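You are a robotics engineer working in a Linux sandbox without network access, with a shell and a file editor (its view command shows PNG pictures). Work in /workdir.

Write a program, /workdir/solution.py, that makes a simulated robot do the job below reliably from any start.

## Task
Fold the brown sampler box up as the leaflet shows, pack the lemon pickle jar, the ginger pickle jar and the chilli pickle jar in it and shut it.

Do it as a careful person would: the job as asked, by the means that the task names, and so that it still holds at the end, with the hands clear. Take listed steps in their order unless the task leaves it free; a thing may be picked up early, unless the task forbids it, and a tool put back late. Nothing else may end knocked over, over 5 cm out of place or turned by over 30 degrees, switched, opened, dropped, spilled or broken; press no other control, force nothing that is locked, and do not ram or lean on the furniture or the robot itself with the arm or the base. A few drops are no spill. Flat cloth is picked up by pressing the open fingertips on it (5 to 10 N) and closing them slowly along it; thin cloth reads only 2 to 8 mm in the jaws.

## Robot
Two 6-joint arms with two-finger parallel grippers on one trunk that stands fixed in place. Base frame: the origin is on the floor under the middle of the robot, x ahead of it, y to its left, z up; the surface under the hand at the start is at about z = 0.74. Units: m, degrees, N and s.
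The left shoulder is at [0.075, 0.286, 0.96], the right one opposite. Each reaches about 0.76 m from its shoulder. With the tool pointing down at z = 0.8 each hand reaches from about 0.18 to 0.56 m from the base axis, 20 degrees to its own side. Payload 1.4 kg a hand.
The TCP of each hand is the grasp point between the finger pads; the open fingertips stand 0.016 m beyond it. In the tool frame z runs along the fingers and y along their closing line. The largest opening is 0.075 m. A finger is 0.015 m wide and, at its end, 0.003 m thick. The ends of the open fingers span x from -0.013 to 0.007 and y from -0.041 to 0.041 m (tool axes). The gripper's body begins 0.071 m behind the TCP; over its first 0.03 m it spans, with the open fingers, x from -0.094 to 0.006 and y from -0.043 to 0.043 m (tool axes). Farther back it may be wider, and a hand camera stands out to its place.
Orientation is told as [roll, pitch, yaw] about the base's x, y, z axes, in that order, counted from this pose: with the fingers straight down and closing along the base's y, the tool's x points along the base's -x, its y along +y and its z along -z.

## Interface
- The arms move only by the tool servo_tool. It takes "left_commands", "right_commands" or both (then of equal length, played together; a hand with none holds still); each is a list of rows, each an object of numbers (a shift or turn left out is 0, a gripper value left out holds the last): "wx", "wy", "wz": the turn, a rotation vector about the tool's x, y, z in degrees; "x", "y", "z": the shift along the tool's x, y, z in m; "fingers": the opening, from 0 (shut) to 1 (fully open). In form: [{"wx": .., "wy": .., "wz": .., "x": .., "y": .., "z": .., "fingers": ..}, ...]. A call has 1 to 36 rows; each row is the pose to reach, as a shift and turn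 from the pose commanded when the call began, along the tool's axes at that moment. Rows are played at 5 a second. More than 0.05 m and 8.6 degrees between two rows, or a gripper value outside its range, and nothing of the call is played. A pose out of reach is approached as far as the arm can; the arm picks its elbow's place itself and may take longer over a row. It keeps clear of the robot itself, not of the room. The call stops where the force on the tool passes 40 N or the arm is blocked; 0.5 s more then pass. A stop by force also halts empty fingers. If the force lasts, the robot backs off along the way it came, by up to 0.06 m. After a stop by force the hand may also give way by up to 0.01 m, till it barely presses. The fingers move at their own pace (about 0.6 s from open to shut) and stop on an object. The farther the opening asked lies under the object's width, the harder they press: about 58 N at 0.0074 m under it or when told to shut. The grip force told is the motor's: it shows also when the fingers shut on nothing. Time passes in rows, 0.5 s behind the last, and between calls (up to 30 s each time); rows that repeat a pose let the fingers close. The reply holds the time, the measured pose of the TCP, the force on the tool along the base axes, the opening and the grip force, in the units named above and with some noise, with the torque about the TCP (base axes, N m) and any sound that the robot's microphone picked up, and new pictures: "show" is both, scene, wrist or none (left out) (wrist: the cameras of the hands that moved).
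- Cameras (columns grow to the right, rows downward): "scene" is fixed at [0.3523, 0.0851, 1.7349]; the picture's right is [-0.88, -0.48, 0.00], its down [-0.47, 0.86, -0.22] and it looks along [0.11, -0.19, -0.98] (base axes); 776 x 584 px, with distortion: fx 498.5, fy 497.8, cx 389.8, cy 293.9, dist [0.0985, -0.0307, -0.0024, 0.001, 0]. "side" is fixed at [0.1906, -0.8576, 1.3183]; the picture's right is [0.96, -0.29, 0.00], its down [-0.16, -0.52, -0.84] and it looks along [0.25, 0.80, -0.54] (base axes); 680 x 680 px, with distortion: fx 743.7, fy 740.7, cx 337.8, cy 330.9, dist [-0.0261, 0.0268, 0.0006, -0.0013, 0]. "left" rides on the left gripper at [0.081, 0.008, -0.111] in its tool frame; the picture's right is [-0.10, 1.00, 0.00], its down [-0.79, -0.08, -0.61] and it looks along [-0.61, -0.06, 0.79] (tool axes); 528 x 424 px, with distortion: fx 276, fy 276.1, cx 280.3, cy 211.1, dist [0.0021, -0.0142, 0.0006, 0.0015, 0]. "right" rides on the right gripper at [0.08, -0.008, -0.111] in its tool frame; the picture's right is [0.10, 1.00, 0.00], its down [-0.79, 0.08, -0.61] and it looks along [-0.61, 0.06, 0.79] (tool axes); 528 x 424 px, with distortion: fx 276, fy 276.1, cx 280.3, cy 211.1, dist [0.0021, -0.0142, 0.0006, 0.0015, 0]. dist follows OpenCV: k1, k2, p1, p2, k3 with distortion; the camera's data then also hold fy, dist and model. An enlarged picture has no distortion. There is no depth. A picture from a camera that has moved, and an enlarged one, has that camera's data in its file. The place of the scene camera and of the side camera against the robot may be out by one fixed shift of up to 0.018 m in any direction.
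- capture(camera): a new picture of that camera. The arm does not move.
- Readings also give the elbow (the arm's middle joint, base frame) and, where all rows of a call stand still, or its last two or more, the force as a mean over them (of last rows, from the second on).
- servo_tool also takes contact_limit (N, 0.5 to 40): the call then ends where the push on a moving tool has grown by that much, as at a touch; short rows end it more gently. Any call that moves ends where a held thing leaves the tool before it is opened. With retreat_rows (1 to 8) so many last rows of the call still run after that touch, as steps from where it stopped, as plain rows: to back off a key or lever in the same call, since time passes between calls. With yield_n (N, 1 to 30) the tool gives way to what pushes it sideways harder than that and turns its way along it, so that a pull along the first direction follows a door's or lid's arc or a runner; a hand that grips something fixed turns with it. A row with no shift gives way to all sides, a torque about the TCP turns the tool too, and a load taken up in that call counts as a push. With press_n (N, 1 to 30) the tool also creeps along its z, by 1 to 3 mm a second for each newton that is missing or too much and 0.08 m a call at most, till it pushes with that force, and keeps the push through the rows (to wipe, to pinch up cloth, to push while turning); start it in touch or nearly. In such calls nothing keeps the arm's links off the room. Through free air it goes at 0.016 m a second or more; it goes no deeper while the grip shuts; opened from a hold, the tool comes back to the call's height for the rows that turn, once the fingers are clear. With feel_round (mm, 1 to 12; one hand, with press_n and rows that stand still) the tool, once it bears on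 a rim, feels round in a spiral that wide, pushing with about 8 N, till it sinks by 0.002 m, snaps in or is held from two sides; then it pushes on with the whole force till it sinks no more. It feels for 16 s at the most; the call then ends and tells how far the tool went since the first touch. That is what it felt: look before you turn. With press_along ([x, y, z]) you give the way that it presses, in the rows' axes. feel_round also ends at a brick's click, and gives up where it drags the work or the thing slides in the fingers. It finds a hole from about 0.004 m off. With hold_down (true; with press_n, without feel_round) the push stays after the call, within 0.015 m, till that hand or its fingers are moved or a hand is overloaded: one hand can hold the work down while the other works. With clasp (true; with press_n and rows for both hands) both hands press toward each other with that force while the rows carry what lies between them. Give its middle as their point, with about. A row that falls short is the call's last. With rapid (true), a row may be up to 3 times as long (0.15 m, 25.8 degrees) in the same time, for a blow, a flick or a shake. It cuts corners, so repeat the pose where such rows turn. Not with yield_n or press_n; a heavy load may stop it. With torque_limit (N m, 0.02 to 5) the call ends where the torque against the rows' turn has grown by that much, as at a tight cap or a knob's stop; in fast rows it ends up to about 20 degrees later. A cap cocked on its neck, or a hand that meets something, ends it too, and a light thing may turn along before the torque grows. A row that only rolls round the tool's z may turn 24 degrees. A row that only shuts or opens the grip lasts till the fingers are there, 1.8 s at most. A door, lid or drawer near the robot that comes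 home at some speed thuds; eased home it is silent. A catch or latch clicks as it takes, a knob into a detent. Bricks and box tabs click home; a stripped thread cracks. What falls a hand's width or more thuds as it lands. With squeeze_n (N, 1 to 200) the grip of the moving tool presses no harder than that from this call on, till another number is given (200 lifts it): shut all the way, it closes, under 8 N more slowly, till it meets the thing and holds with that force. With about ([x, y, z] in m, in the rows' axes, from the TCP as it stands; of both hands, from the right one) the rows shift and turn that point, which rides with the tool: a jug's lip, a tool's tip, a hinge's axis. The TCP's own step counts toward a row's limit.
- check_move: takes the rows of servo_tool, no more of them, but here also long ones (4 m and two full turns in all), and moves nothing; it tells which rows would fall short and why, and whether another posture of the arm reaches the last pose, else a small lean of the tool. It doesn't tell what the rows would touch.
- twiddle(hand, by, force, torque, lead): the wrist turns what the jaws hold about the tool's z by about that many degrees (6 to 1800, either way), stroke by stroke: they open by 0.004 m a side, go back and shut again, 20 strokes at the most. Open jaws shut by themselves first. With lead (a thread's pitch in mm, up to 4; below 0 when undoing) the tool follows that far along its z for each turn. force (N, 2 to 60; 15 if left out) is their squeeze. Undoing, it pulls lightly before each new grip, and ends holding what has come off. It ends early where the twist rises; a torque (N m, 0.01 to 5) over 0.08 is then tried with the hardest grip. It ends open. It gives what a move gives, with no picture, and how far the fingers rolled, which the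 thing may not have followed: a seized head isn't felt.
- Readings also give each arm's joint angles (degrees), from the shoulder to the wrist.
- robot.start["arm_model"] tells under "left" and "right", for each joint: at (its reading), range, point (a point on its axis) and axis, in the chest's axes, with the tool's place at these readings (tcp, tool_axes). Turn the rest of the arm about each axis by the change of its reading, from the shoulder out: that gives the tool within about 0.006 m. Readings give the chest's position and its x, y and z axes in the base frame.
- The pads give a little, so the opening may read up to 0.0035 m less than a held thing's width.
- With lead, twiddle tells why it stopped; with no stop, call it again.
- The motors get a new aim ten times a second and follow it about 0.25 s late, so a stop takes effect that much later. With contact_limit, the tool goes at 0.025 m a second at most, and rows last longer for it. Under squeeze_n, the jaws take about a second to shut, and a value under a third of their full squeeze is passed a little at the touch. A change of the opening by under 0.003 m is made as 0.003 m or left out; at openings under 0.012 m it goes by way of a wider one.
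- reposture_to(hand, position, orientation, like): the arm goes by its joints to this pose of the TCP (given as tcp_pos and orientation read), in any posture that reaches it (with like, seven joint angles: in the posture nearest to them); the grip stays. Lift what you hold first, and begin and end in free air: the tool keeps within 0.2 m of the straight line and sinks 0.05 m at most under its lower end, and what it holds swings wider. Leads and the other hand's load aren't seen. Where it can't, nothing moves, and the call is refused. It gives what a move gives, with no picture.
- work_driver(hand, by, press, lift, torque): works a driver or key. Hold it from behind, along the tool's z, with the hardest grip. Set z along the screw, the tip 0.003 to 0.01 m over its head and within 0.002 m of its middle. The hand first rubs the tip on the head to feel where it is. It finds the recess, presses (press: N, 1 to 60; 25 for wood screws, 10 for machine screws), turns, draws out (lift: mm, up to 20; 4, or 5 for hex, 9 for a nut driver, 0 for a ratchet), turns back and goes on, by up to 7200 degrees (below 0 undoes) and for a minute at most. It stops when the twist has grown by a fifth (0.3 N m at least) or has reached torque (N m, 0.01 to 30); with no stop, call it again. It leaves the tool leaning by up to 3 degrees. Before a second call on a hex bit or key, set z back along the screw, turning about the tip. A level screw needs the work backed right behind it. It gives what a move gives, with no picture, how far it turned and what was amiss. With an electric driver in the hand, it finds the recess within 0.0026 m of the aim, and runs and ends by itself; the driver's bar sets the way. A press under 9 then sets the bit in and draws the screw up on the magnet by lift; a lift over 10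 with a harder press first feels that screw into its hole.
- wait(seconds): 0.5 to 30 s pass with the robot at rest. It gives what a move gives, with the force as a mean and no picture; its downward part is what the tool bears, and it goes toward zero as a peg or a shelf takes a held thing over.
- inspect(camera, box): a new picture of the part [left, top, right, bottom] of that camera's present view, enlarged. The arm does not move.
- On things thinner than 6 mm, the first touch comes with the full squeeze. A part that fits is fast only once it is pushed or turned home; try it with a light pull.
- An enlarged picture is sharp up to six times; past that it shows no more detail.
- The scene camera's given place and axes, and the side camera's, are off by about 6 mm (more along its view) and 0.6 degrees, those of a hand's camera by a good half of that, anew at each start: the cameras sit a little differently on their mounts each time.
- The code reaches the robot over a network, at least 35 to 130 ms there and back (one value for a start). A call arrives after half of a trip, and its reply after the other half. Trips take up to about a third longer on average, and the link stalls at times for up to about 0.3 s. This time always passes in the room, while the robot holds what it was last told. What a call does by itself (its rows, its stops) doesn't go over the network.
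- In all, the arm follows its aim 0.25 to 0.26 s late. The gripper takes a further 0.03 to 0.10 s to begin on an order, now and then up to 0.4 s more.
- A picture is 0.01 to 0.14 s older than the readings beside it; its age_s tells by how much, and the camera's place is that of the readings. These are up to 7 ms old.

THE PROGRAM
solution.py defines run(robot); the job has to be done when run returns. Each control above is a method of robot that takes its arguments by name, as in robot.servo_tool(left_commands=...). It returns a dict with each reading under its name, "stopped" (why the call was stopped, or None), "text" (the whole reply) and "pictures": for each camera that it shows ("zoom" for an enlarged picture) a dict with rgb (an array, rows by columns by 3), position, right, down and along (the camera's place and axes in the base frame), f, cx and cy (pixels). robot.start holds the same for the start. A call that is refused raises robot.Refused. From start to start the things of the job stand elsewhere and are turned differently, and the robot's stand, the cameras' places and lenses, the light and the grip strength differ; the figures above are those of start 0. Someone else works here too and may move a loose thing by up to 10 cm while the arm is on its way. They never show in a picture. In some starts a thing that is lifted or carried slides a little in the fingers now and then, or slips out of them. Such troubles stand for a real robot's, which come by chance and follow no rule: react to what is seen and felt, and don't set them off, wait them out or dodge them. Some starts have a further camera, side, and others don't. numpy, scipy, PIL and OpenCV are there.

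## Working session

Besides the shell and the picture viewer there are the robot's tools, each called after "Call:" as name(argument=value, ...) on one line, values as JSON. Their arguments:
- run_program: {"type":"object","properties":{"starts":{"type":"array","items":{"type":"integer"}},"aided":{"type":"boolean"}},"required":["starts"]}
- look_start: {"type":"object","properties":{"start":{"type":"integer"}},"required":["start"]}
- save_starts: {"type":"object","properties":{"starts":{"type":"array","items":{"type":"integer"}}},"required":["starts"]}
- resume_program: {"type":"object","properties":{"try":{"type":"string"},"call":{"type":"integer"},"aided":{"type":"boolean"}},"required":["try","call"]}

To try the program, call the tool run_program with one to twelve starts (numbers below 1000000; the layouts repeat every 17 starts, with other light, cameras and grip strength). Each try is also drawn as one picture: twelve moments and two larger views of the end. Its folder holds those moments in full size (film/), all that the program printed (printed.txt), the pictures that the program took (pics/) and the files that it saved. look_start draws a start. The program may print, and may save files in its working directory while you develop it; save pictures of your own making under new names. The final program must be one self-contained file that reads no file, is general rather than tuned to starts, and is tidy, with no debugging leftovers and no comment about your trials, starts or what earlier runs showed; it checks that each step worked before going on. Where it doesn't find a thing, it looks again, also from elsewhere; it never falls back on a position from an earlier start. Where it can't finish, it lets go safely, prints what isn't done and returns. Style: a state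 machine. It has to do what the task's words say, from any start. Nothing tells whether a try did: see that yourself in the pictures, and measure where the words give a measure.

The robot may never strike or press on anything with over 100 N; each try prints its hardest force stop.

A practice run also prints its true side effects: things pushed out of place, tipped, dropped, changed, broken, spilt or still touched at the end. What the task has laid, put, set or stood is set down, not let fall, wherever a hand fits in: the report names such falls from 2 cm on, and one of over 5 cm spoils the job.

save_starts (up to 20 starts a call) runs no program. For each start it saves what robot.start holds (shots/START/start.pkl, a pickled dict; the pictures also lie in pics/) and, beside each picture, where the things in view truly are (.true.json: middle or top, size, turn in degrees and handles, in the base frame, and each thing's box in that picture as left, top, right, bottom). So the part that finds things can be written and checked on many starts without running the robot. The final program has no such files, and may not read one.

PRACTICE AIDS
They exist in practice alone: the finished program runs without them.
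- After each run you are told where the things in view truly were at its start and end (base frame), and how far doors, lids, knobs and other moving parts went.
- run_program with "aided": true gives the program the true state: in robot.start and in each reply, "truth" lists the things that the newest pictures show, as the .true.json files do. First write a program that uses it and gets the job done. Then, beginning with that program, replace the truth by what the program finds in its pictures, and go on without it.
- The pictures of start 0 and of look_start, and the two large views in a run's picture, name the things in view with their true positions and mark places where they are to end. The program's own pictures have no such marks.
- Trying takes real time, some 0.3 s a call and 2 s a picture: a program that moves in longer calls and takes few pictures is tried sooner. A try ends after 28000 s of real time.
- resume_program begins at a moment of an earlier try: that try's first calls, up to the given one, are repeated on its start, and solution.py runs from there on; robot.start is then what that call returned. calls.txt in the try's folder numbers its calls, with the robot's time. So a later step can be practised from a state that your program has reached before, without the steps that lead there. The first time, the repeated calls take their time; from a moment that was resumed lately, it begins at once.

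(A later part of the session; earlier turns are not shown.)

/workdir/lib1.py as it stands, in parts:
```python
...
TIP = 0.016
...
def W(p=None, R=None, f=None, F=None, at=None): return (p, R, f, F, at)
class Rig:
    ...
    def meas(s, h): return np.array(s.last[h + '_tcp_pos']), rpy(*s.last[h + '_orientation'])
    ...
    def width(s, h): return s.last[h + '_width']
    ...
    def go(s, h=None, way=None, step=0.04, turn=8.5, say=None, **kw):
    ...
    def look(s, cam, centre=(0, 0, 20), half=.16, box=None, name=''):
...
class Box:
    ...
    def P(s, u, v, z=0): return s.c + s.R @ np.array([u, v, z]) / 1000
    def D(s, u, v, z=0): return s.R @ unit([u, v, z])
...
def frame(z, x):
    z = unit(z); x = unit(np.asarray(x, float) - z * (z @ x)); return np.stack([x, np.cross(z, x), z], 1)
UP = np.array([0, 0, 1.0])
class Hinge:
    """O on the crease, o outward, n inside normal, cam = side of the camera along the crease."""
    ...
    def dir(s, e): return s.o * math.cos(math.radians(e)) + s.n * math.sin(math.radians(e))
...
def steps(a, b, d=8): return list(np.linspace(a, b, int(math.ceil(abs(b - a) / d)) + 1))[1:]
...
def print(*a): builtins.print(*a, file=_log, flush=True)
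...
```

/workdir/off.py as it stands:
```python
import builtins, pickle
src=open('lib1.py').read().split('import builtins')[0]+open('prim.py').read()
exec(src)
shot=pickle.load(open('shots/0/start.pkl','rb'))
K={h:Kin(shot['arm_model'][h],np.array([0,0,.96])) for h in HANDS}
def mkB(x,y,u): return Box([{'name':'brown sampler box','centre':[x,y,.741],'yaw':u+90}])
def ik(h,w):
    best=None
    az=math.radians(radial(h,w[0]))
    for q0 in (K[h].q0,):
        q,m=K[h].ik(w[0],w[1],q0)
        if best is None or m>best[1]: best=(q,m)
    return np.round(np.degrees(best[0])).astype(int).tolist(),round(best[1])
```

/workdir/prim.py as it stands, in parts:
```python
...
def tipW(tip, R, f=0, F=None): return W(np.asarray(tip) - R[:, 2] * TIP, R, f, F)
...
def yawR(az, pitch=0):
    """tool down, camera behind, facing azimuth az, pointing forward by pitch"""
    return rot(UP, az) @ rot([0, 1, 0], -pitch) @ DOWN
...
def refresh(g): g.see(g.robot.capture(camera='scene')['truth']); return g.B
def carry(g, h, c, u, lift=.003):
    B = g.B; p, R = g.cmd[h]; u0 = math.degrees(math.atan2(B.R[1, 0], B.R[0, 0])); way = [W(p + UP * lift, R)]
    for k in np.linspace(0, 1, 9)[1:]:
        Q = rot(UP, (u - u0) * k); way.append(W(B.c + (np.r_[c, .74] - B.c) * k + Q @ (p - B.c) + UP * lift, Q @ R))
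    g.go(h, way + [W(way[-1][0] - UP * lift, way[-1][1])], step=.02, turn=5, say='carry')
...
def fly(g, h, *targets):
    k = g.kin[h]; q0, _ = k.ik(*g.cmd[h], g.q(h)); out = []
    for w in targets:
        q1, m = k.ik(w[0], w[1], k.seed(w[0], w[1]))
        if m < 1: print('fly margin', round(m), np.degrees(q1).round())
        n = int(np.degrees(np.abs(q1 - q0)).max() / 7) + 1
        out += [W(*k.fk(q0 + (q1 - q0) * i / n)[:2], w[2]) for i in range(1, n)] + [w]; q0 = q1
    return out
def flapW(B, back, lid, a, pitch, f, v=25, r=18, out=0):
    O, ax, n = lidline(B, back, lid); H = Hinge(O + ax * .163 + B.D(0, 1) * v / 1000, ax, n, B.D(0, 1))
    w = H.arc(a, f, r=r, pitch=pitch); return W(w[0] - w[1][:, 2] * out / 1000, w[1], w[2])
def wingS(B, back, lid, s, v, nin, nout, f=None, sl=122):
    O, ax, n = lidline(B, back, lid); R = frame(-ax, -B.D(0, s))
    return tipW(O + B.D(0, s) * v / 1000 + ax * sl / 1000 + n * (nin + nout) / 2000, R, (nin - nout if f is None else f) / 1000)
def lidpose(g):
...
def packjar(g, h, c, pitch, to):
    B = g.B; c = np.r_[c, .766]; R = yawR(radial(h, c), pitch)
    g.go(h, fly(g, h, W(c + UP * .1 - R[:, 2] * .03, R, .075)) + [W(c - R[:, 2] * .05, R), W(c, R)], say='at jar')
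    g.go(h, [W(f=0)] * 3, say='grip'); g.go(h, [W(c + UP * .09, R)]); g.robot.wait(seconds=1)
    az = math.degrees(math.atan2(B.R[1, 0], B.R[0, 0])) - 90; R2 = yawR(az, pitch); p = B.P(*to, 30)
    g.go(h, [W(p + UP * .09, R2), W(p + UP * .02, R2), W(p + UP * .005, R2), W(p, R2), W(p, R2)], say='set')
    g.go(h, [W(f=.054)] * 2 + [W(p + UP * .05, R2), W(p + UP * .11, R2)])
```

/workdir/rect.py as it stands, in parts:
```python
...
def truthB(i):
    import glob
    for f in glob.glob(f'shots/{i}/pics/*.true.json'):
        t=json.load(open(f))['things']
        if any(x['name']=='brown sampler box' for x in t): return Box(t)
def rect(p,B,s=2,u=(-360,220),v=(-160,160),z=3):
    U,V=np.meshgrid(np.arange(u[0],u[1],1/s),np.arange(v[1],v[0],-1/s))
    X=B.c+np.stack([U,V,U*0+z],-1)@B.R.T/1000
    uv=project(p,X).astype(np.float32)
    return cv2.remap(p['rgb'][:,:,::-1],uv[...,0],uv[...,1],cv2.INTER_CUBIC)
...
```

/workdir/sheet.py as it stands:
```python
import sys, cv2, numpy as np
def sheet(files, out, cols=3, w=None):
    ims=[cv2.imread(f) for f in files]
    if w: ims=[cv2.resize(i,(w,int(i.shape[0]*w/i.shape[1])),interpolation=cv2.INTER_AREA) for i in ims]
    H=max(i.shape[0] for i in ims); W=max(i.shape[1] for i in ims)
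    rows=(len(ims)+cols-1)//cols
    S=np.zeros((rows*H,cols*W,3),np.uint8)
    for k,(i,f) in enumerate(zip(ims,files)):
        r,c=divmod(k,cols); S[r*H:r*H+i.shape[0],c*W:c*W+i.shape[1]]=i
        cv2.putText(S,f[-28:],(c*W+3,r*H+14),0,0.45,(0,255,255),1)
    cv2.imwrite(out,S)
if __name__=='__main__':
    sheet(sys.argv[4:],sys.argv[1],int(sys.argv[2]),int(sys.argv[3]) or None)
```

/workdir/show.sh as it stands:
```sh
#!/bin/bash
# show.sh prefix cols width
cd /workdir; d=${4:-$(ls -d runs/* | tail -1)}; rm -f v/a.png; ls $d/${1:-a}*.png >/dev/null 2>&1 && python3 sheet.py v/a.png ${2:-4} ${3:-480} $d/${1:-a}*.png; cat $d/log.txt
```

View /workdir/v/a.png

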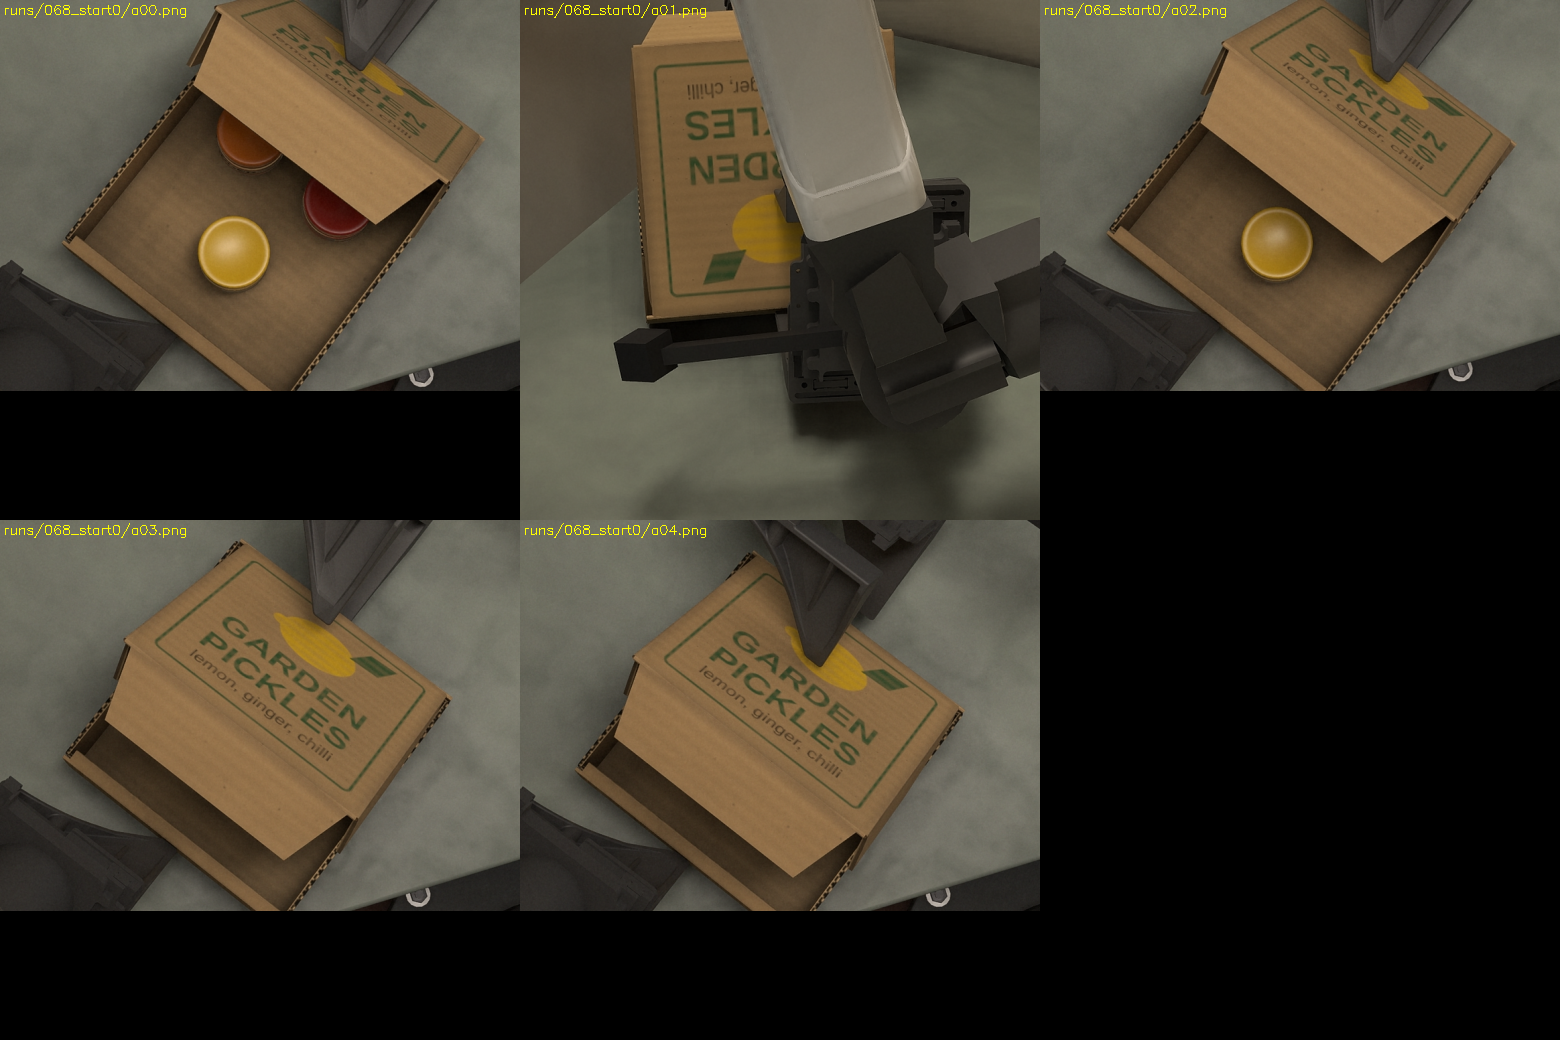

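View /workdir/start0/pics/000_scene.png

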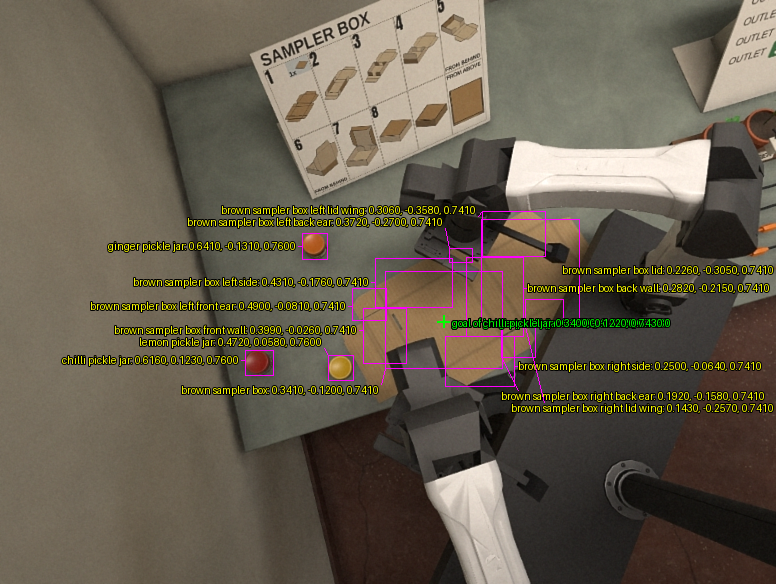

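```bash
cd /workdir; tail -16 runs/068_start0/calls.txt | cut -c1-150; cat rect.py; cat e22.py; cat e20.py
```

```text
325 567.3 s servo_tool
326 569.8 s servo_tool
327 569.9 s inspect
328 570.8 s servo_tool
329 571.0 s capture
330 571.9 s servo_tool
331 575.9 s servo_tool
332 576.1 s inspect
333 576.2 s inspect
334 577.6 s servo_tool
335 577.7 s inspect
336 579.4 s servo_tool
337 579.6 s inspect
338 581.5 s servo_tool
339 581.6 s inspect
340 583.0 s servo_tool
import json,pickle,sys
exec(open('/workdir/off.py').read())
def truthB(i):
    import glob
    for f in glob.glob(f'shots/{i}/pics/*.true.json'):
        t=json.load(open(f))['things']
        if any(x['name']=='brown sampler box' for x in t): return Box(t)
def rect(p,B,s=2,u=(-360,220),v=(-160,160),z=3):
    U,V=np.meshgrid(np.arange(u[0],u[1],1/s),np.arange(v[1],v[0],-1/s))
    X=B.c+np.stack([U,V,U*0+z],-1)@B.R.T/1000
    uv=project(p,X).astype(np.float32)
    return cv2.remap(p['rgb'][:,:,::-1],uv[...,0],uv[...,1],cv2.INTER_CUBIC)
if __name__=='__main__':
    ims=[]
    for i in range(17):
        s=pickle.load(open(f'shots/{i}/start.pkl','rb')); im=rect(s['pictures']['scene'],truthB(i),.8).copy(); cv2.putText(im,str(i),(5,20),0,.7,(0,255,255),2); ims.append(im)
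    while len(ims)%4: ims.append(ims[0]*0)
    cv2.imwrite('v/a.png',np.vstack([np.hstack(ims[k:k+4]) for k in range(0,len(ims),4)]))
def main(robot):
    g=Rig(robot,0); B=g.B; h='right'
    sv=lambda n='': g.look('side',(-120,0,90),half=.18,name=n)
    s=1; sv(); bk,ld=lidpose(g); B=g.B
    def S(v,ni,no,F=0,**k):
        w=wingS(B,bk,ld,s,v,ni,no,**{'sl':118,**k}); return W(*w[:3],F=-B.D(0,s)*F if F else None)
    g.go(h,[S(112,33,-20,sl=215),S(112,33,-20)],say='by'); g.look(h)
    g.go(h,[S(90,33,-20,1),S(78,33,-16,3),S(66,30,-12,3.5),S(56,26,-8,3.5)],step=.01,say='sweep'); g.look(h)
    g.go(h,[S(50,19,-5,3),S(46,11,-3,2)]+[S(46,4.5,-1.5,f=0)]*3,say='shut'); g.look(h)
    g.go(h,[S(55,15,-10),S(80,30,-15),S(100,30,-15),S(100,30,-15,sl=225)],say='off')
    g.go(h,[tipW(B.P(-200,100,255),g.cmd[h][1])]); g.go(h,fly(g,h,tipW(B.P(-230,0,255),yawR(0,20)))); sv(); B=g.B
    H=Hinge(B.P(86.5,0,1.5),B.D(1,0),UP,B.D(0,1))
    def at(z,f): return tipW(B.P(83,20,z),H.R(90,10),f/1000)
    g.go('left',[W(g.meas('left')[0]+UP*.07,g.meas('left')[1]),at(75,40),at(18,40),at(18,0),at(18,0),at(18,0)],say='roll')
    carry(g,'left',(.40,-.04),78,lift=.001); sv(); B=g.B; bk,ld=lidpose(g); b0=bk+ld
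    def pose(b): k=bk-.3*(b0-b); return k,b-k
    def fl(b,e,f,out=0,pitch=25): return flapW(B,*pose(b),e-b,pitch,f,out=out)
    g.go(h,fly(g,h,fl(b0,b0-8,75,45))+[fl(b0,b0-8,75)],say='by')
    g.go(h,[fl(b0,b0-8,10),fl(68,68,0),fl(68,68,0)],say='pinch')
    if g.width(h)<.001: sv(); return
    path=list(zip(np.linspace(68,22,12),np.linspace(68,160,12)))
    g.go(h,[fl(b,e,0) for b,e in path],say='bent')
    g.go(h,[fl(b,e,0) for b,e in zip(np.linspace(22,45,6),np.linspace(160,120,6))]+[fl(45,120,20)]*2+[fl(45,120,30,60)],say='off'); sv()
    H=Hinge(B.P(86.5,0,1.5),B.D(1,0),UP,B.D(0,1))
    def Lt(u,z,e=50,F=None,v=0): return tipW(B.P(u,v,z),H.R(e),0,F)
    p,R=g.cmd['left']
    g.go('left',[W(f=.03)]*2+[W(p+UP*.06,R,.03),Lt(120,70,70),Lt(110,42)],say='stop'); sv(); B=g.B; H=Hinge(B.P(86.5,0,1.5),B.D(1,0),UP,B.D(0,1))
    g.go('left',[Lt(91,42)])
    w0=cornerW(B,28,30,d=7,push=-25); R=w0[1]
    g.go(h,[tipW(B.P(-260,30,235),g.cmd[h][1])]); g.go(h,fly(g,h,tipW(B.P(-290,0,200),R))+[tipW(B.P(-290,0,60),R,.07),w0],say='behind'); sv()
def main(robot):
    g=Rig(robot,0); B=g.B; h='right'
    sv=lambda n='': g.look('side',(-120,0,90),half=.18,name=n)
    p,R=g.cmd['left']; g.go('left',[W(f=.03)]*2+[W(p+UP*.06,R,.03),W(p+UP*.07,R,0)])
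    tip=B.P(15,0,3); R=yawR(-35,0); g.go('left',[tipW(tip+UP*.07,R),tipW(tip+UP*.02,R)]); land(g,'left',tip,R,0,20)
    for s in (-1,1):
        sv(); bk,ld=lidpose(g); B=g.B
        def S(v,ni,no,F=0,**k):
            w=wingS(B,bk,ld,s,v,ni,no,**{'sl':118,**k}); return W(*w[:3],F=-B.D(0,s)*F if F else None)
        g.go(h,fly(g,h,S(112,20,-30,sl=190))+[S(112,20,-30)],say='by'); g.look(h)
        g.go(h,[S(95,20,-30,1),S(82,23,-22,3),S(72,22,-14,3.5),S(66,20,-10,3.5)],step=.01,say='sweep'); g.look(h)
        g.go(h,[S(60,17,-5,3),S(56,11,-3,2)]+[S(54,4.5,-1.5,f=0)]*3,say='shut'); g.look(h)
        g.go(h,[S(60,15,-10),S(80,30,-15),S(100,30,-15),S(100,30,-15,sl=215)],say='off')
    sv(); lidpose(g)
```

```bash
cd /workdir; cat > t2.py <<'E'
exec(open('rect.py').read().split("if __name__")[0])
ims=[]
for i in range(17):
    s=pickle.load(open(f'shots/{i}/start.pkl','rb'))
    if 'side' in s['pictures']:
        im=rect(s['pictures']['side'],truthB(i),2.5,u=(-345,-70),v=(-140,140)).copy()
        for u in range(-340,-70,20): cv2.line(im,(int((u+345)*2.5),0),(int((u+345)*2.5),10),(0,255,255),1)
        cv2.putText(im,str(i),(5,30),0,.7,(0,255,255),2); ims.append(im)
print(len(ims))
cv2.imwrite('v/a.png',np.vstack([np.hstack(ims[k:k+2]) for k in range(0,2,2)]))
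E
python3 t2.py
cat > e27.py <<'E'
def main(robot):
    g=Rig(robot,0); B=g.B; h='left'
    tv=lambda n='': g.look('scene',(0,0,50),half=.12,name=n)
    # look at the wings from the front with the left wrist camera
    p,R=g.cmd[h]
    g.go(h,[W(p+B.D(1,0)*.05+UP*.03,R)]); g.look(h,box=(0,0,528,424))
    R=frame(B.D(-.5,0,-.85),B.D(1,0,0))
    for v in (0,):
        g.go(h,fly(g,h,tipW(B.P(120,v,150),R)),say='view')
        g.look(h,box=(0,0,528,424))
    g.look('side',(-60,-80,70),half=.05); g.look('side',(-60,80,70),half=.05); g.look('scene',(-50,80,70),half=.05);g.look('scene',(-50,-80,70),half=.05)
    print({t['name'][18:]:t.get('now') for t in g.truth})
E
cat lib1.py prim.py e27.py > solution.py
```

```text
17
```

View /workdir/v/a.png

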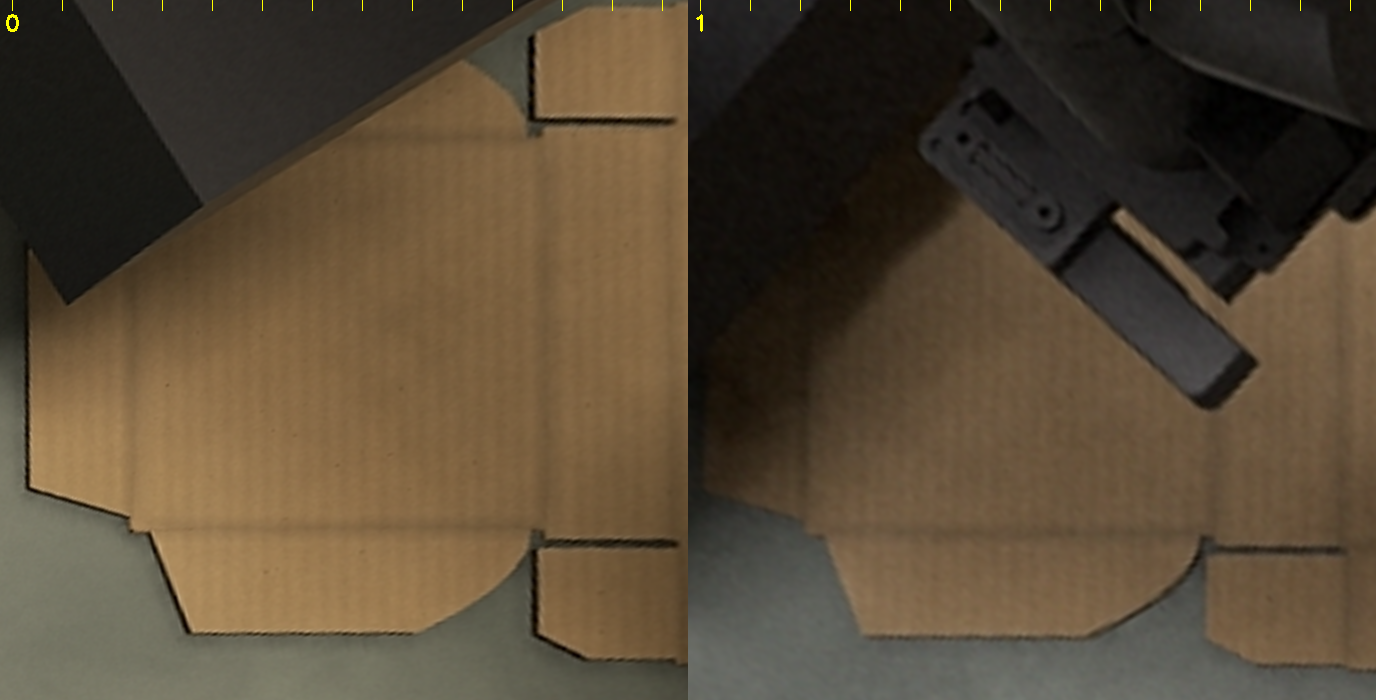

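Call:
resume_program(try="068_start0", call=336, aided=true)

```text
start 0: the program ran to its end; ended at 585 s after 9 calls; force stops 0; side effects: sampler back is still touched; picture: runs/069_start0/film.png
truly, at the start (base frame, m): brown sampler box middle [0.341, -0.12, 0.741], turned 148.0 degrees; lemon pickle jar middle [0.472, 0.058, 0.76], turned 74.0 degrees; brown sampler box inside top [0.34, -0.122, 0.743], turned 148.0 degrees; ginger pickle jar middle [0.641, -0.131, 0.76], turned -167.0 degrees; chilli pickle jar middle [0.616, 0.123, 0.76], turned -70.0 degrees; brown sampler box back wall middle [0.282, -0.215, 0.741], turned to -0.0 degrees (shut 90.0, open 0.0); brown sampler box left back ear middle [0.372, -0.27, 0.741], turned to 0.0 degrees (shut 90.0, open 0.0); brown sampler box left side middle [0.431, -0.176, 0.741], turned to 0.0 degrees (shut 90.0, open 0.0); brown sampler box lid middle [0.226, -0.305, 0.741], turned to 0.0 degrees (shut 90.0, open 0.0); brown sampler box right back ear middle [0.192, -0.158, 0.741], turned to 0.0 degrees (shut 90.0, open 0.0); brown sampler box left lid wing middle [0.306, -0.358, 0.741], turned to 0.0 degrees (shut 90.0, open 0.0); brown sampler box right front ear middle [0.31, 0.031, 0.741], turned to -0.0 degrees (shut 90.0, open 0.0); brown sampler box right side middle [0.25, -0.064, 0.741], turned to 0.0 degrees (shut 90.0, open 0.0); brown sampler box front wall middle [0.399, -0.026, 0.741], turned to -0.0 degrees (shut 90.0, open 0.0); brown sampler box left front ear middle [0.49, -0.081, 0.741], turned to -0.0 degrees (shut 90.0, open 0.0); brown sampler box right lid wing middle [0.143, -0.257, 0.741], turned to 0.0 degrees (shut 90.0, open 0.0)
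truly, at the end (base frame, m): brown sampler box middle [0.404, -0.026, 0.741], turned 170.0 degrees; lemon pickle jar middle [0.407, 0.001, 0.763], turned 93.0 degrees; brown sampler box inside top [0.404, -0.027, 0.743], turned 170.0 degrees; ginger pickle jar middle [0.433, -0.071, 0.763], turned 168.0 degrees; chilli pickle jar middle [0.365, -0.058, 0.763], turned -62.0 degrees; brown sampler box back wall middle [0.388, -0.121, 0.764], turned to 65.2 degrees (shut 90.0, open 0.0); brown sampler box lid middle [0.393, -0.093, 0.858], turned to 53.6 degrees (shut 90.0, open 0.0); brown sampler box left back ear middle [0.444, -0.115, 0.767], turned to 93.5 degrees (shut 90.0, open 0.0); brown sampler box right back ear middle [0.337, -0.098, 0.766], turned to 91.3 degrees (shut 90.0, open 0.0); brown sampler box left lid wing middle [0.471, -0.088, 0.851], turned to 92.5 degrees (shut 90.0, open 0.0); brown sampler box right lid wing middle [0.318, -0.061, 0.851], turned to 84.5 degrees (shut 90.0, open 0.0); brown sampler box wall top middle [0.419, 0.057, 0.791], turned to 79.7 degrees (shut 90.0, open 0.0); brown sampler box lid flap middle [0.403, -0.035, 0.927], turned to 67.1 degrees (shut 90.0, open 0.0); brown sampler box front wall middle [0.419, 0.06, 0.766], turned to 89.5 degrees (shut 90.0, open 0.0); brown sampler box inner wall middle [0.418, 0.053, 0.768], turned to 99.3 degrees (shut 90.0, open 0.0); brown sampler box left side middle [0.485, -0.04, 0.766], turned to 88.8 degrees (shut 90.0, open 0.0)
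truly, parts that move: brown sampler box back wall turns from 90 (shut) to 0 (open) degrees: -0 at the start, -0 to 90.6 on the way, 65.2 at the end; brown sampler box left back ear turns from 90 (shut) to 0 (open) degrees: 0 at the start, 0 to 93.6 on the way, 93.5 at the end; brown sampler box left side turns from 90 (shut) to 0 (open) degrees: 0 at the start, 0 to 88.8 on the way, 88.8 at the end; brown sampler box lid turns from 90 (shut) to 0 (open) degrees: 0 at the start, 0 to 74 on the way, 53.6 at the end; brown sampler box right back ear turns from 90 (shut) to 0 (open) degrees: 0 at the start, 0 to 91.4 on the way, 91.3 at the end; brown sampler box left lid wing turns from 90 (shut) to 0 (open) degrees: 0 at the start, 0 to 92.5 on the way, 92.5 at the end; brown sampler box right front ear turns from 90 (shut) to 0 (open) degrees: -0 at the start, -0 to 90 on the way, 89.6 at the end; brown sampler box right side turns from 90 (shut) to 0 (open) degrees: 0 at the start, 0 to 91 on the way, 91 at the end
```

```bash
cd /workdir; ./show.sh a 3 600
```

```text
resumed 0.0005 /workdir/runs/068_start0/rec.pkl
  >> 0  Lbe=94 Lfe=90 Lwing=92 Rbe=91 Rfe=90 Rwing=84 back=65 front=90 inner=99 lid=54 top=80 box 404 -26 741 80 0
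view    t583.7 l tip(103 2 148) z(-0.51 -0.01 -0.86) F(-1 -4 0) T(0.0 0.0 0.0) w0.0 g41
  >> 1  Lside=89 flap=67
  >> 2  
  >> 3  
  >> 4  
  >> 5  
{'': None, 'inside': None, 'back wall': 65.2, 'lid': 53.6, 'left back ear': 93.5, 'right back ear': 91.3, 'left lid wing': 92.5, 'right lid wing': 84.5, 'wall top': 79.7, 'lid flap': 67.1, 'front wall': 89.5, 'inner wall': 99.3, 'left side': 88.8}
```

View /workdir/v/a.png

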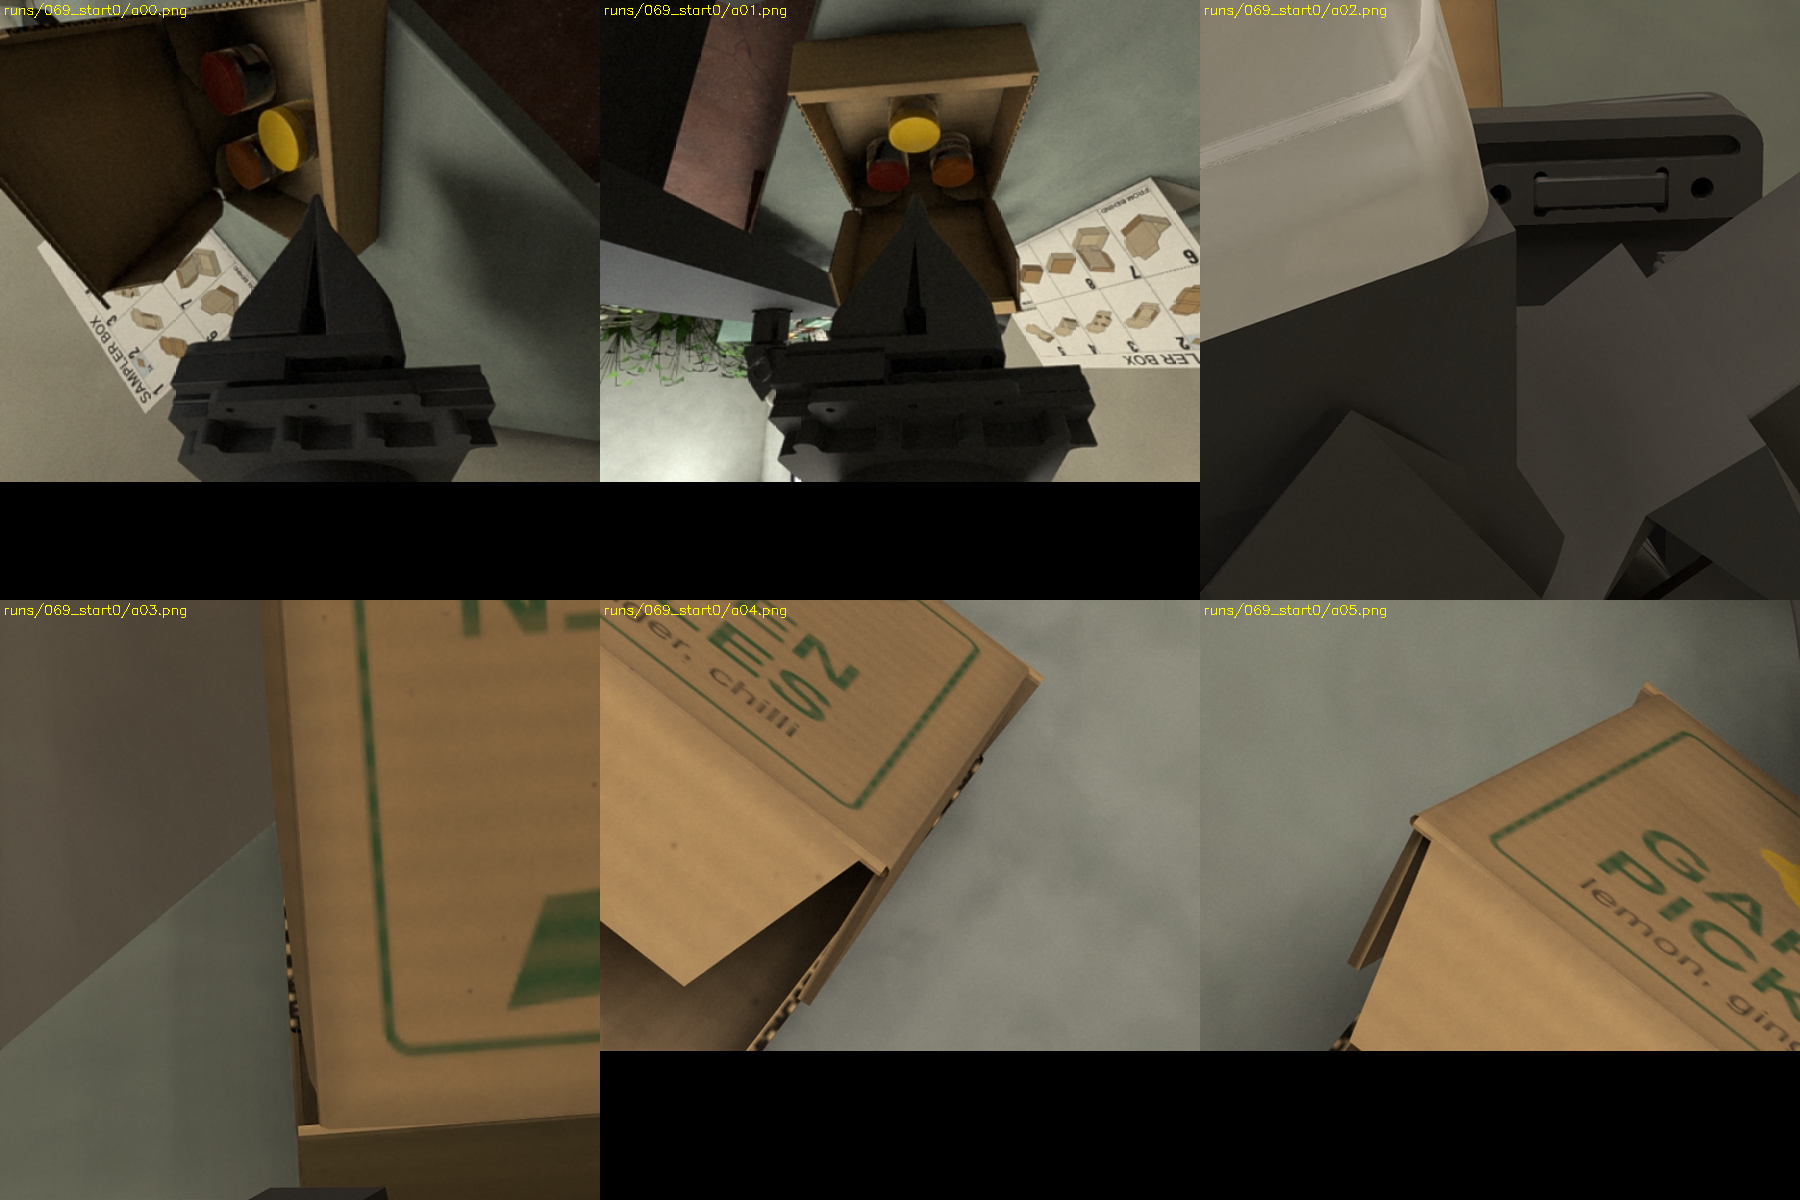

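```bash
cd /workdir
cat runs/062_start0/log.txt | cut -c1-170; tail -26 runs/062_start0/calls.txt | tr '\n' ';'; cat e25.py; cat runs/065_start0/log.txt | cut -c1-150
```

```text
resumed 0.0008 /workdir/runs/061_start0/rec.pkl
  >> 0  Lbe=94 Lside=89 Rbe=92 Rside=91 Rwing=77 back=32 flap=1 front=90 inner=98 lid=57 top=81 box 420 -29 741 66 0
   lid [32. 57.] 0
by      t483.3 r tip(-123 112 146) z(0.02 0.00 -1.00) F(2 0 1) T(0.0 0.0 0.0) w52.5 g0
  >> 1  
sweep   t485.9 r tip(-122 58 146) z(0.02 0.01 -1.00) F(-3 7 -0) T(-0.2 -0.0 -0.1) w33.7 g0
  >> 2  Rwing=121 back=31 box 423 -34 741 69 0
shut    t487.7 r tip(-125 63 145) z(0.01 0.02 -1.00) F(2 3 1) T(-0.3 0.0 0.1) w7.6 g14
  >> 3  Rwing=165 back=29 flap=-8 lid=61 box 426 -37 741 71 0
off     t489.7 r tip(-109 120 252) z(0.03 0.00 -1.00) F(-3 0 -3) T(0.0 -0.0 0.0) w44.6 g0
  >> 4  Rwing=87 back=32 flap=-0 lid=58
roll    t502.3 l tip(83 20 17) z(0.00 -0.18 -0.98) F(-1 -1 -0) T(-0.0 -0.0 -0.0) w8.6 g58
carry   t504.9 l tip(71 53 17) z(0.03 -0.18 -0.98) F(2 5 1) T(-0.0 -0.1 -0.1) w8.6 g58
  >> 5  inner=100 box 403 -39 742 79 0
   lid [33. 57.] 2
by      t507.0 r tip(-128 26 209) z(0.13 -0.42 -0.90) F(0 0 2) T(0.0 0.0 0.0) w74.9 g0
pinch   t508.8 r tip(-196 24 192) z(0.35 -0.42 -0.84) F(0 -2 1) T(-0.1 -0.0 0.2) w2.0 g58
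bent    t511.9 r tip(-268 25 82) z(-0.85 -0.43 -0.31) F(-4 1 2) T(0.1 -0.1 0.1) w2.0 g58
off     t514.7 r tip(-212 50 194) z(-0.45 -0.42 -0.79) F(-1 1 -2) T(-0.0 -0.0 0.0) w30.0 g0
  >> 6  Lfe=90 Rfe=90 flap=68 lid=37 box 403 -42 742 80 1
stop    t517.8 l tip(114 -1 41) z(-0.64 0.01 -0.77) F(1 1 1) T(0.0 -0.1 0.0) w0.0 g44
  >> 7  Lwing=92
   ! stopped in row 26 (right hand): the force on the tool passed its limit at 46 N
behind  t525.6 r tip(-247 -2 45) z(0.47 -0.00 -0.88) F(-2 -2 1) T(-0.0 -0.1 -0.0) w70.3 g0
MOVE FELL SHORT
278 481.1 s servo_tool;279 481.3 s capture;280 481.4 s inspect;281 483.3 s servo_tool;282 483.4 s inspect;283 485.9 s servo_tool;284 486.1 s inspect;285 487.7 s servo_tool;286 487.9 s inspect;287 489.7 s servo_tool;288 490.8 s servo_tool;289 498.6 s servo_tool;290 498.8 s inspect;291 502.3 s servo_tool;292 504.9 s servo_tool;293 505.1 s inspect;294 507.0 s servo_tool;295 508.8 s servo_tool;296 511.9 s servo_tool;297 514.7 s servo_tool;298 514.9 s inspect;299 517.8 s servo_tool;300 518.0 s inspect;301 518.8 s servo_tool;302 519.9 s servo_tool;303 525.6 s servo_tool;def main(robot):
    g=Rig(robot,0); B=g.B; h='right'
    tv=lambda n='': g.look('scene',(0,0,50),half=.12,name=n)
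    H=Hinge(B.P(86.5,0,1.5),B.D(1,0),UP,B.D(0,1))
    def Lt(u,z,e=50,F=None,v=0): return tipW(B.P(u,v,z),H.R(e),0,F)
    g.go('left',[Lt(120,50),Lt(160,120,60)]); g.go('left',fly(g,'left',W([.45,.22,.9],yawR(-10))))
    g.go(h,fly(g,h,W([.5,-.25,.98],yawR(0,15))))
    packjar(g,h,(.641,-.131),30,(-35,-33))
    g.go(h,[W([.5,-.15,.97],yawR(0,20)),W([.42,-.33,1.0],yawR(0,15))])
    packjar(g,'left',(.616,.123),25,(-35,33))
    packjar(g,'left',(.521,.19),10,(32,0))
    g.go('left',fly(g,'left',Lt(160,120,60))+[Lt(120,48)]); tv(); B=g.B;  H=Hinge(B.P(86.5,0,1.5),B.D(1,0),UP,B.D(0,1))
    g.go('left',[Lt(91,44)])
    V=0; F=Hinge(B.P(-86.5,V,1.5),B.D(-1,0),UP,B.D(0,1))
    def lo(tip,e,w,Fo=None):
        R=F.R(e); return W(tip+F.dir(e+90)*w/2000-R[:,2]*TIP,R,w/1000,Fo,tip)
    def T(u,z,e=45,w=0,M=0): return lo(B.P(u,V,z),e,w,B.D(1,0,-.3)*M if M else None)
    g.go(h,fly(g,h,T(-290,215,80),T(-290,100,45))+[T(-200,45,35),T(-145,32,35)],say='low'); g.look('side',(-50,0,60))
    for U in ([-135,-125,-118,-111],[-104,-98,-92,-88,-88]):
        g.go(left=[Lt(90,44,F=-B.D(1,0)*7*(u+140)/50) for u in U],right=[T(u,33,35,0,7*(u+140)/50) for u in U],say=str(U[-1])); tv()
resumed 0.0003 /workdir/runs/062_start0/rec.pkl
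at jar  t528.3 r tip(-41 -257 15) z(0.22 -0.45 -0.86) F(-3 8 1) T(-0.0 -0.0 0.0) w74.9 g0
grip    t529.9 r tip(-41 -256 15) z(0.23 -0.45 -0.86) F(5 -10 1) T(0.1 0.1 -0.0) w42.9 g58
set     t535.7 r tip(-34 -39 17) z(0.00 -0.50 -0.87) F(0 0 0) T(0.1 -0.0 0.0) w42.9 g59
at jar  t543.6 l tip(198 -184 12) z(-0.06 -0.41 -0.91) F(-1 9 1) T(-0.1 -0.1 0.0) w74.6 g0
grip    t545.1 l tip(200 -187 11) z(-0.05 -0.42 -0.91) F(-0 0 -0) T(-0.0 -0.0 -0.0) w42.9 g57
set     t551.3 l tip(-34 28 15) z(0.00 -0.42 -0.91) F(-1 1 5) T(-0.0 -0.0 0.0) w42.9 g58
at jar  t557.7 l tip(250 -78 11) z(-0.00 -0.18 -0.98) F(1 5 1) T(0.1 -0.0 0.0) w74.9 g0
grip    t559.1 l tip(249 -78 11) z(-0.00 -0.18 -0.98) F(0 -6 3) T(-0.0 0.1 0.0) w42.6 g58
set     t565.0 l tip(32 -2 16) z(0.00 -0.18 -0.98) F(-3 -3 6) T(-0.1 -0.1 -0.0) w42.6 g58
  >> 0  Lfe=90 Lside=89 Lwing=92 Rbe=91 Rfe=90 Rside=91 flap=68 front=90 inner=99 lid=38 top=80 box 403 -42 741 80 0
low     t574.3 r tip(-142 0 36) z(0.83 0.00 -0.56) F(-1 -1 0) T(0.0 -0.1 0.0) w0.0 g44
  >> 1  Lbe=94 Rwing=87 back=10 lid=54 box 402 -33 741 81 0
-111    t576.1 l tip(89 -5 38) z(-0.62 -0.00 -0.79) F(9 -3 -0) T(-0.1 -0.0 -0.0) w0.0 g41
-111    t576.1 r tip(-122 1 35) z(0.82 -0.01 -0.57) F(-15 2 8) T(0.0 0.0 0.0) w0.0 g45
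  >> 2  back=24 lid=85 box 403 -29 741 81 0
   ! stopped in row 5 (right hand): the force on the tool passed its limit at 44 N
-88     t577.8 l tip(101 -3 34) z(-0.56 -0.00 -0.83) F(4 0 1) T(0.0 -0.1 -0.0) w0.0 g40
-88     t577.8 r tip(-115 5 34) z(0.80 0.00 -0.59) F(-4 2 4) T(0.0 0.0 -0.0) w0.0 g0
MOVE FELL SHORT
```

```bash
cd /workdir; cat > e28.py <<'E'
def main(robot):
    g=Rig(robot,0); B=g.B; h='right'
    sv=lambda n='': g.look('side',(-120,0,90),half=.18,name=n)
    tv=lambda n='': g.look('scene',(0,0,50),half=.12,name=n)
    s=1; bk,ld=31,59
    def S(v,ni,no,F=0,**k):
        w=wingS(B,bk,ld,s,v,ni,no,**{'sl':118,**k}); return W(*w[:3],F=-B.D(0,s)*F if F else None)
    g.go(h,[S(54,11,-3)]*2+[S(48,11,-3,2)]+[S(48,4.5,-1.5,f=0)]*6,say='shut'); g.look(h)
    g.go(h,[S(58,15,-10),S(80,30,-15),S(100,30,-15),S(100,30,-15,sl=225)],say='off')
    g.go(h,[tipW(B.P(-200,100,255),g.cmd[h][1])]); g.go(h,fly(g,h,tipW(B.P(-230,0,255),yawR(0,20)))); sv(); B=g.B
    def at(z,f): return tipW(B.P(83,20,z),Hinge(B.P(86.5,0,1.5),B.D(1,0),UP,B.D(0,1)).R(90,10),f/1000)
    g.go('left',[W(g.meas('left')[0]+UP*.07,g.meas('left')[1]),at(75,40),at(18,40),at(18,0),at(18,0),at(18,0)])
    carry(g,'left',(.40,-.04),78,lift=.001); sv(); B=g.B; bk,ld=lidpose(g); b0=bk+ld
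    def pose(b): k=bk-.3*(b0-b); return k,b-k
    def fl(b,e,f,out=0,pitch=25): return flapW(B,*pose(b),e-b,pitch,f,out=out)
    g.go(h,fly(g,h,fl(b0,b0-8,75,45))+[fl(b0,b0-8,75)])
    g.go(h,[fl(b0,b0-8,10),fl(68,68,0),fl(68,68,0)],say='pinch')
    if g.width(h)<.001: sv(); return
    g.go(h,[fl(b,e,0) for b,e in zip(np.linspace(68,22,12),np.linspace(68,160,12))])
    g.go(h,[fl(b,e,0) for b,e in zip(np.linspace(22,45,6),np.linspace(160,120,6))]+[fl(45,120,20)]*2+[fl(45,120,30,60)]); sv()
    def Lt(u,z,e=50,F=None,v=0): return tipW(B.P(u,v,z),Hinge(B.P(86.5,0,1.5),B.D(1,0),UP,B.D(0,1)).R(e),0,F)
    p,R=g.cmd['left']
    g.go('left',[W(f=.03)]*2+[W(p+UP*.06,R,.03),Lt(160,120,60)]); B=refresh(g); g.go('left',fly(g,'left',W([.45,.22,.9],yawR(-10))))
    g.go(h,[tipW(B.P(-260,30,235),g.cmd[h][1])]); g.go(h,fly(g,h,W([.5,-.25,.98],yawR(0,15))))
    packjar(g,h,(.641,-.131),30,(-35,-33))
    g.go(h,[W([.5,-.15,.97],yawR(0,20)),W([.42,-.33,1.0],yawR(0,15))])
    packjar(g,'left',(.616,.123),25,(-35,33))
    packjar(g,'left',(.521,.19),10,(32,0))
    g.go('left',fly(g,'left',Lt(160,120,60))+[Lt(120,48)]); tv(); B=g.B
    V=0; F=Hinge(B.P(-86.5,V,1.5),B.D(-1,0),UP,B.D(0,1))
    def lo(tip,e,w,Fo=None):
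        R=F.R(e); return W(tip+F.dir(e+90)*w/2000-R[:,2]*TIP,R,w/1000,Fo,tip)
    def T(u,z,e=16,w=75,M=0): return lo(B.P(u,V,z),e,w,B.D(1,0,-.3)*M if M else None)
    g.go('left',[Lt(87,44)])
    g.go(h,fly(g,h,T(-345,200,75),T(-335,60,45))+[T(-280,20,35),T(-220,12,24),T(-190,11,18),T(-160,11),T(-122,11),T(-119,19),T(-116,27)],say='low'); tv()
    for U in ([(-112,31,2),(-108,33,3),(-104,34,4)],[(-100,34,5),(-96,34,6),(-92,34,7),(-88,34,7),(-88,34,7)]):
        g.go(left=[Lt(87,44,F=-B.D(1,0)*m) for u,z,m in U],right=[T(u,z,M=m) for u,z,m in U],say=str(U[-1][0])); tv()
    g.go(h,[T(-88,34,x,75,6) for x in steps(16,36,5)],say='36'); tv()
E
cat lib1.py prim.py e28.py > solution.py
```

```text
(no output)
```

Call:
resume_program(try="062_start0", call=285, aided=true)

```text
start 0: the program ran to its end; ended at 490 s after 2 calls; force stops 0; side effects: sampler is still touched; sampler lid is still touched; sampler right dust is still touched; sampler flap is still touched; picture: runs/070_start0/film.png
truly, at the start (base frame, m): brown sampler box middle [0.341, -0.12, 0.741], turned 148.0 degrees; lemon pickle jar middle [0.472, 0.058, 0.76], turned 74.0 degrees; brown sampler box inside top [0.34, -0.122, 0.743], turned 148.0 degrees; ginger pickle jar middle [0.641, -0.131, 0.76], turned -167.0 degrees; chilli pickle jar middle [0.616, 0.123, 0.76], turned -70.0 degrees; brown sampler box back wall middle [0.282, -0.215, 0.741], turned to -0.0 degrees (shut 90.0, open 0.0); brown sampler box left back ear middle [0.372, -0.27, 0.741], turned to 0.0 degrees (shut 90.0, open 0.0); brown sampler box left side middle [0.431, -0.176, 0.741], turned to 0.0 degrees (shut 90.0, open 0.0); brown sampler box lid middle [0.226, -0.305, 0.741],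 turned to 0.0 degrees (shut 90.0, open 0.0); brown sampler box right back ear middle [0.192, -0.158, 0.741], turned to 0.0 degrees (shut 90.0, open 0.0); brown sampler box left lid wing middle [0.306, -0.358, 0.741], turned to 0.0 degrees (shut 90.0, open 0.0); brown sampler box right front ear middle [0.31, 0.031, 0.741], turned to -0.0 degrees (shut 90.0, open 0.0); brown sampler box right side middle [0.25, -0.064, 0.741], turned to 0.0 degrees (shut 90.0, open 0.0); brown sampler box front wall middle [0.399, -0.026, 0.741], turned to -0.0 degrees (shut 90.0, open 0.0); brown sampler box left front ear middle [0.49, -0.081, 0.741], turned to -0.0 degrees (shut 90.0, open 0.0); brown sampler box right lid wing middle [0.143, -0.257, 0.741], turned to 0.0 degrees (shut 90.0, open 0.0)
truly, at the end (base frame, m): brown sampler box middle [0.426, -0.037, 0.741], turned 161.0 degrees; lemon pickle jar middle [0.521, 0.19, 0.76], turned 89.0 degrees; brown sampler box inside top [0.425, -0.039, 0.743], turned 161.0 degrees; ginger pickle jar middle [0.641, -0.131, 0.76], turned -167.0 degrees; chilli pickle jar middle [0.616, 0.123, 0.76], turned -70.0 degrees; brown sampler box right lid wing middle [0.329, -0.13, 0.85], turned to 143.4 degrees (shut 90.0, open 0.0); brown sampler box inner wall middle [0.452, 0.038, 0.767], turned to 98.2 degrees (shut 90.0, open 0.0); brown sampler box front wall middle [0.454, 0.045, 0.766], turned to 89.5 degrees (shut 90.0, open 0.0); brown sampler box wall top middle [0.453, 0.042, 0.791], turned to 80.8 degrees (shut 90.0, open 0.0); brown sampler box right side middle [0.349, -0.011, 0.766], turned to 91.1 degrees (shut 90.0, open 0.0); brown sampler box left side middle [0.504, -0.063, 0.766], turned to 88.8 degrees (shut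 90.0, open 0.0); brown sampler box lid flap middle [0.383, -0.162, 0.948], turned to -0.5 degrees (shut 90.0, open 0.0); brown sampler box right front ear middle [0.404, 0.059, 0.765], turned to 89.6 degrees (shut 90.0, open 0.0); brown sampler box lid middle [0.384, -0.161, 0.847], turned to 60.6 degrees (shut 90.0, open 0.0); brown sampler box right back ear middle [0.349, -0.098, 0.765], turned to 91.4 degrees (shut 90.0, open 0.0); brown sampler box left back ear middle [0.452, -0.132, 0.766], turned to 93.8 degrees (shut 90.0, open 0.0)
truly, parts that move: brown sampler box back wall turns from 90 (shut) to 0 (open) degrees: -0 at the start, -0 to 32 on the way, 32 at the end; brown sampler box left back ear turns from 90 (shut) to 0 (open) degrees: 0 at the start, 0 to 93.8 on the way, 93.8 at the end; brown sampler box left side turns from 90 (shut) to 0 (open) degrees: 0 at the start, 0 to 88.8 on the way, 88.8 at the end; brown sampler box lid turns from 90 (shut) to 0 (open) degrees: 0 at the start, 0 to 61.1 on the way, 60.6 at the end; brown sampler box right back ear turns from 90 (shut) to 0 (open) degrees: 0 at the start, 0 to 91.5 on the way, 91.4 at the end; brown sampler box left lid wing turns from 90 (shut) to 0 (open) degrees: 0 at the start, 0 to 0 on the way, 0 at the end; brown sampler box right front ear turns from 90 (shut) to 0 (open) degrees: -0 at the start, -0 to 89.6 on the way, 89.6 at the end; brown sampler box right side turns from 90 (shut) to 0 (open) degrees: 0 at the start, 0 to 91.1 on the way, 91.1 at the end
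```

```bash
cd /workdir; ./show.sh a 5 380 | cut -c1-170
```

```text
resumed 0.0002 /workdir/runs/062_start0/rec.pkl
   ! right hand OOR: row 1 (row 1: joint 6 at its end (1 is at the shoulder); short by 0.01 m and 4.0 degrees)
shut    t489.3 r tip(-122 72 145) z(0.01 0.03 -1.00) F(-0 4 1) T(-0.2 -0.0 -0.0) w14.2 g4
MOVE FELL SHORT
```

View /workdir/v/a.png

```text
The path /workdir/v/a.png does not exist. Please provide a valid path.
```

```bash
cd /workdir; python3 - <<'E'
s=open('e28.py').read()
s=s.replace("s=1; bk,ld=31,59","s=1; bk,ld=32,57; B=Box([{'name':'brown sampler box','centre':[.420,-.029,.741],'yaw':156}])")
s=s.replace("[S(54,11,-3)]*2+[S(48,11,-3,2)]+[S(48,4.5,-1.5,f=0)]*6","[S(46,13,-3)]*2+[S(38,13,-3,2)]+[S(38,4.5,-1.5,f=0)]*6")
open('e28.py','w').write(s)
E
cat lib1.py prim.py e28.py > solution.py
```

```text
(no output)
```

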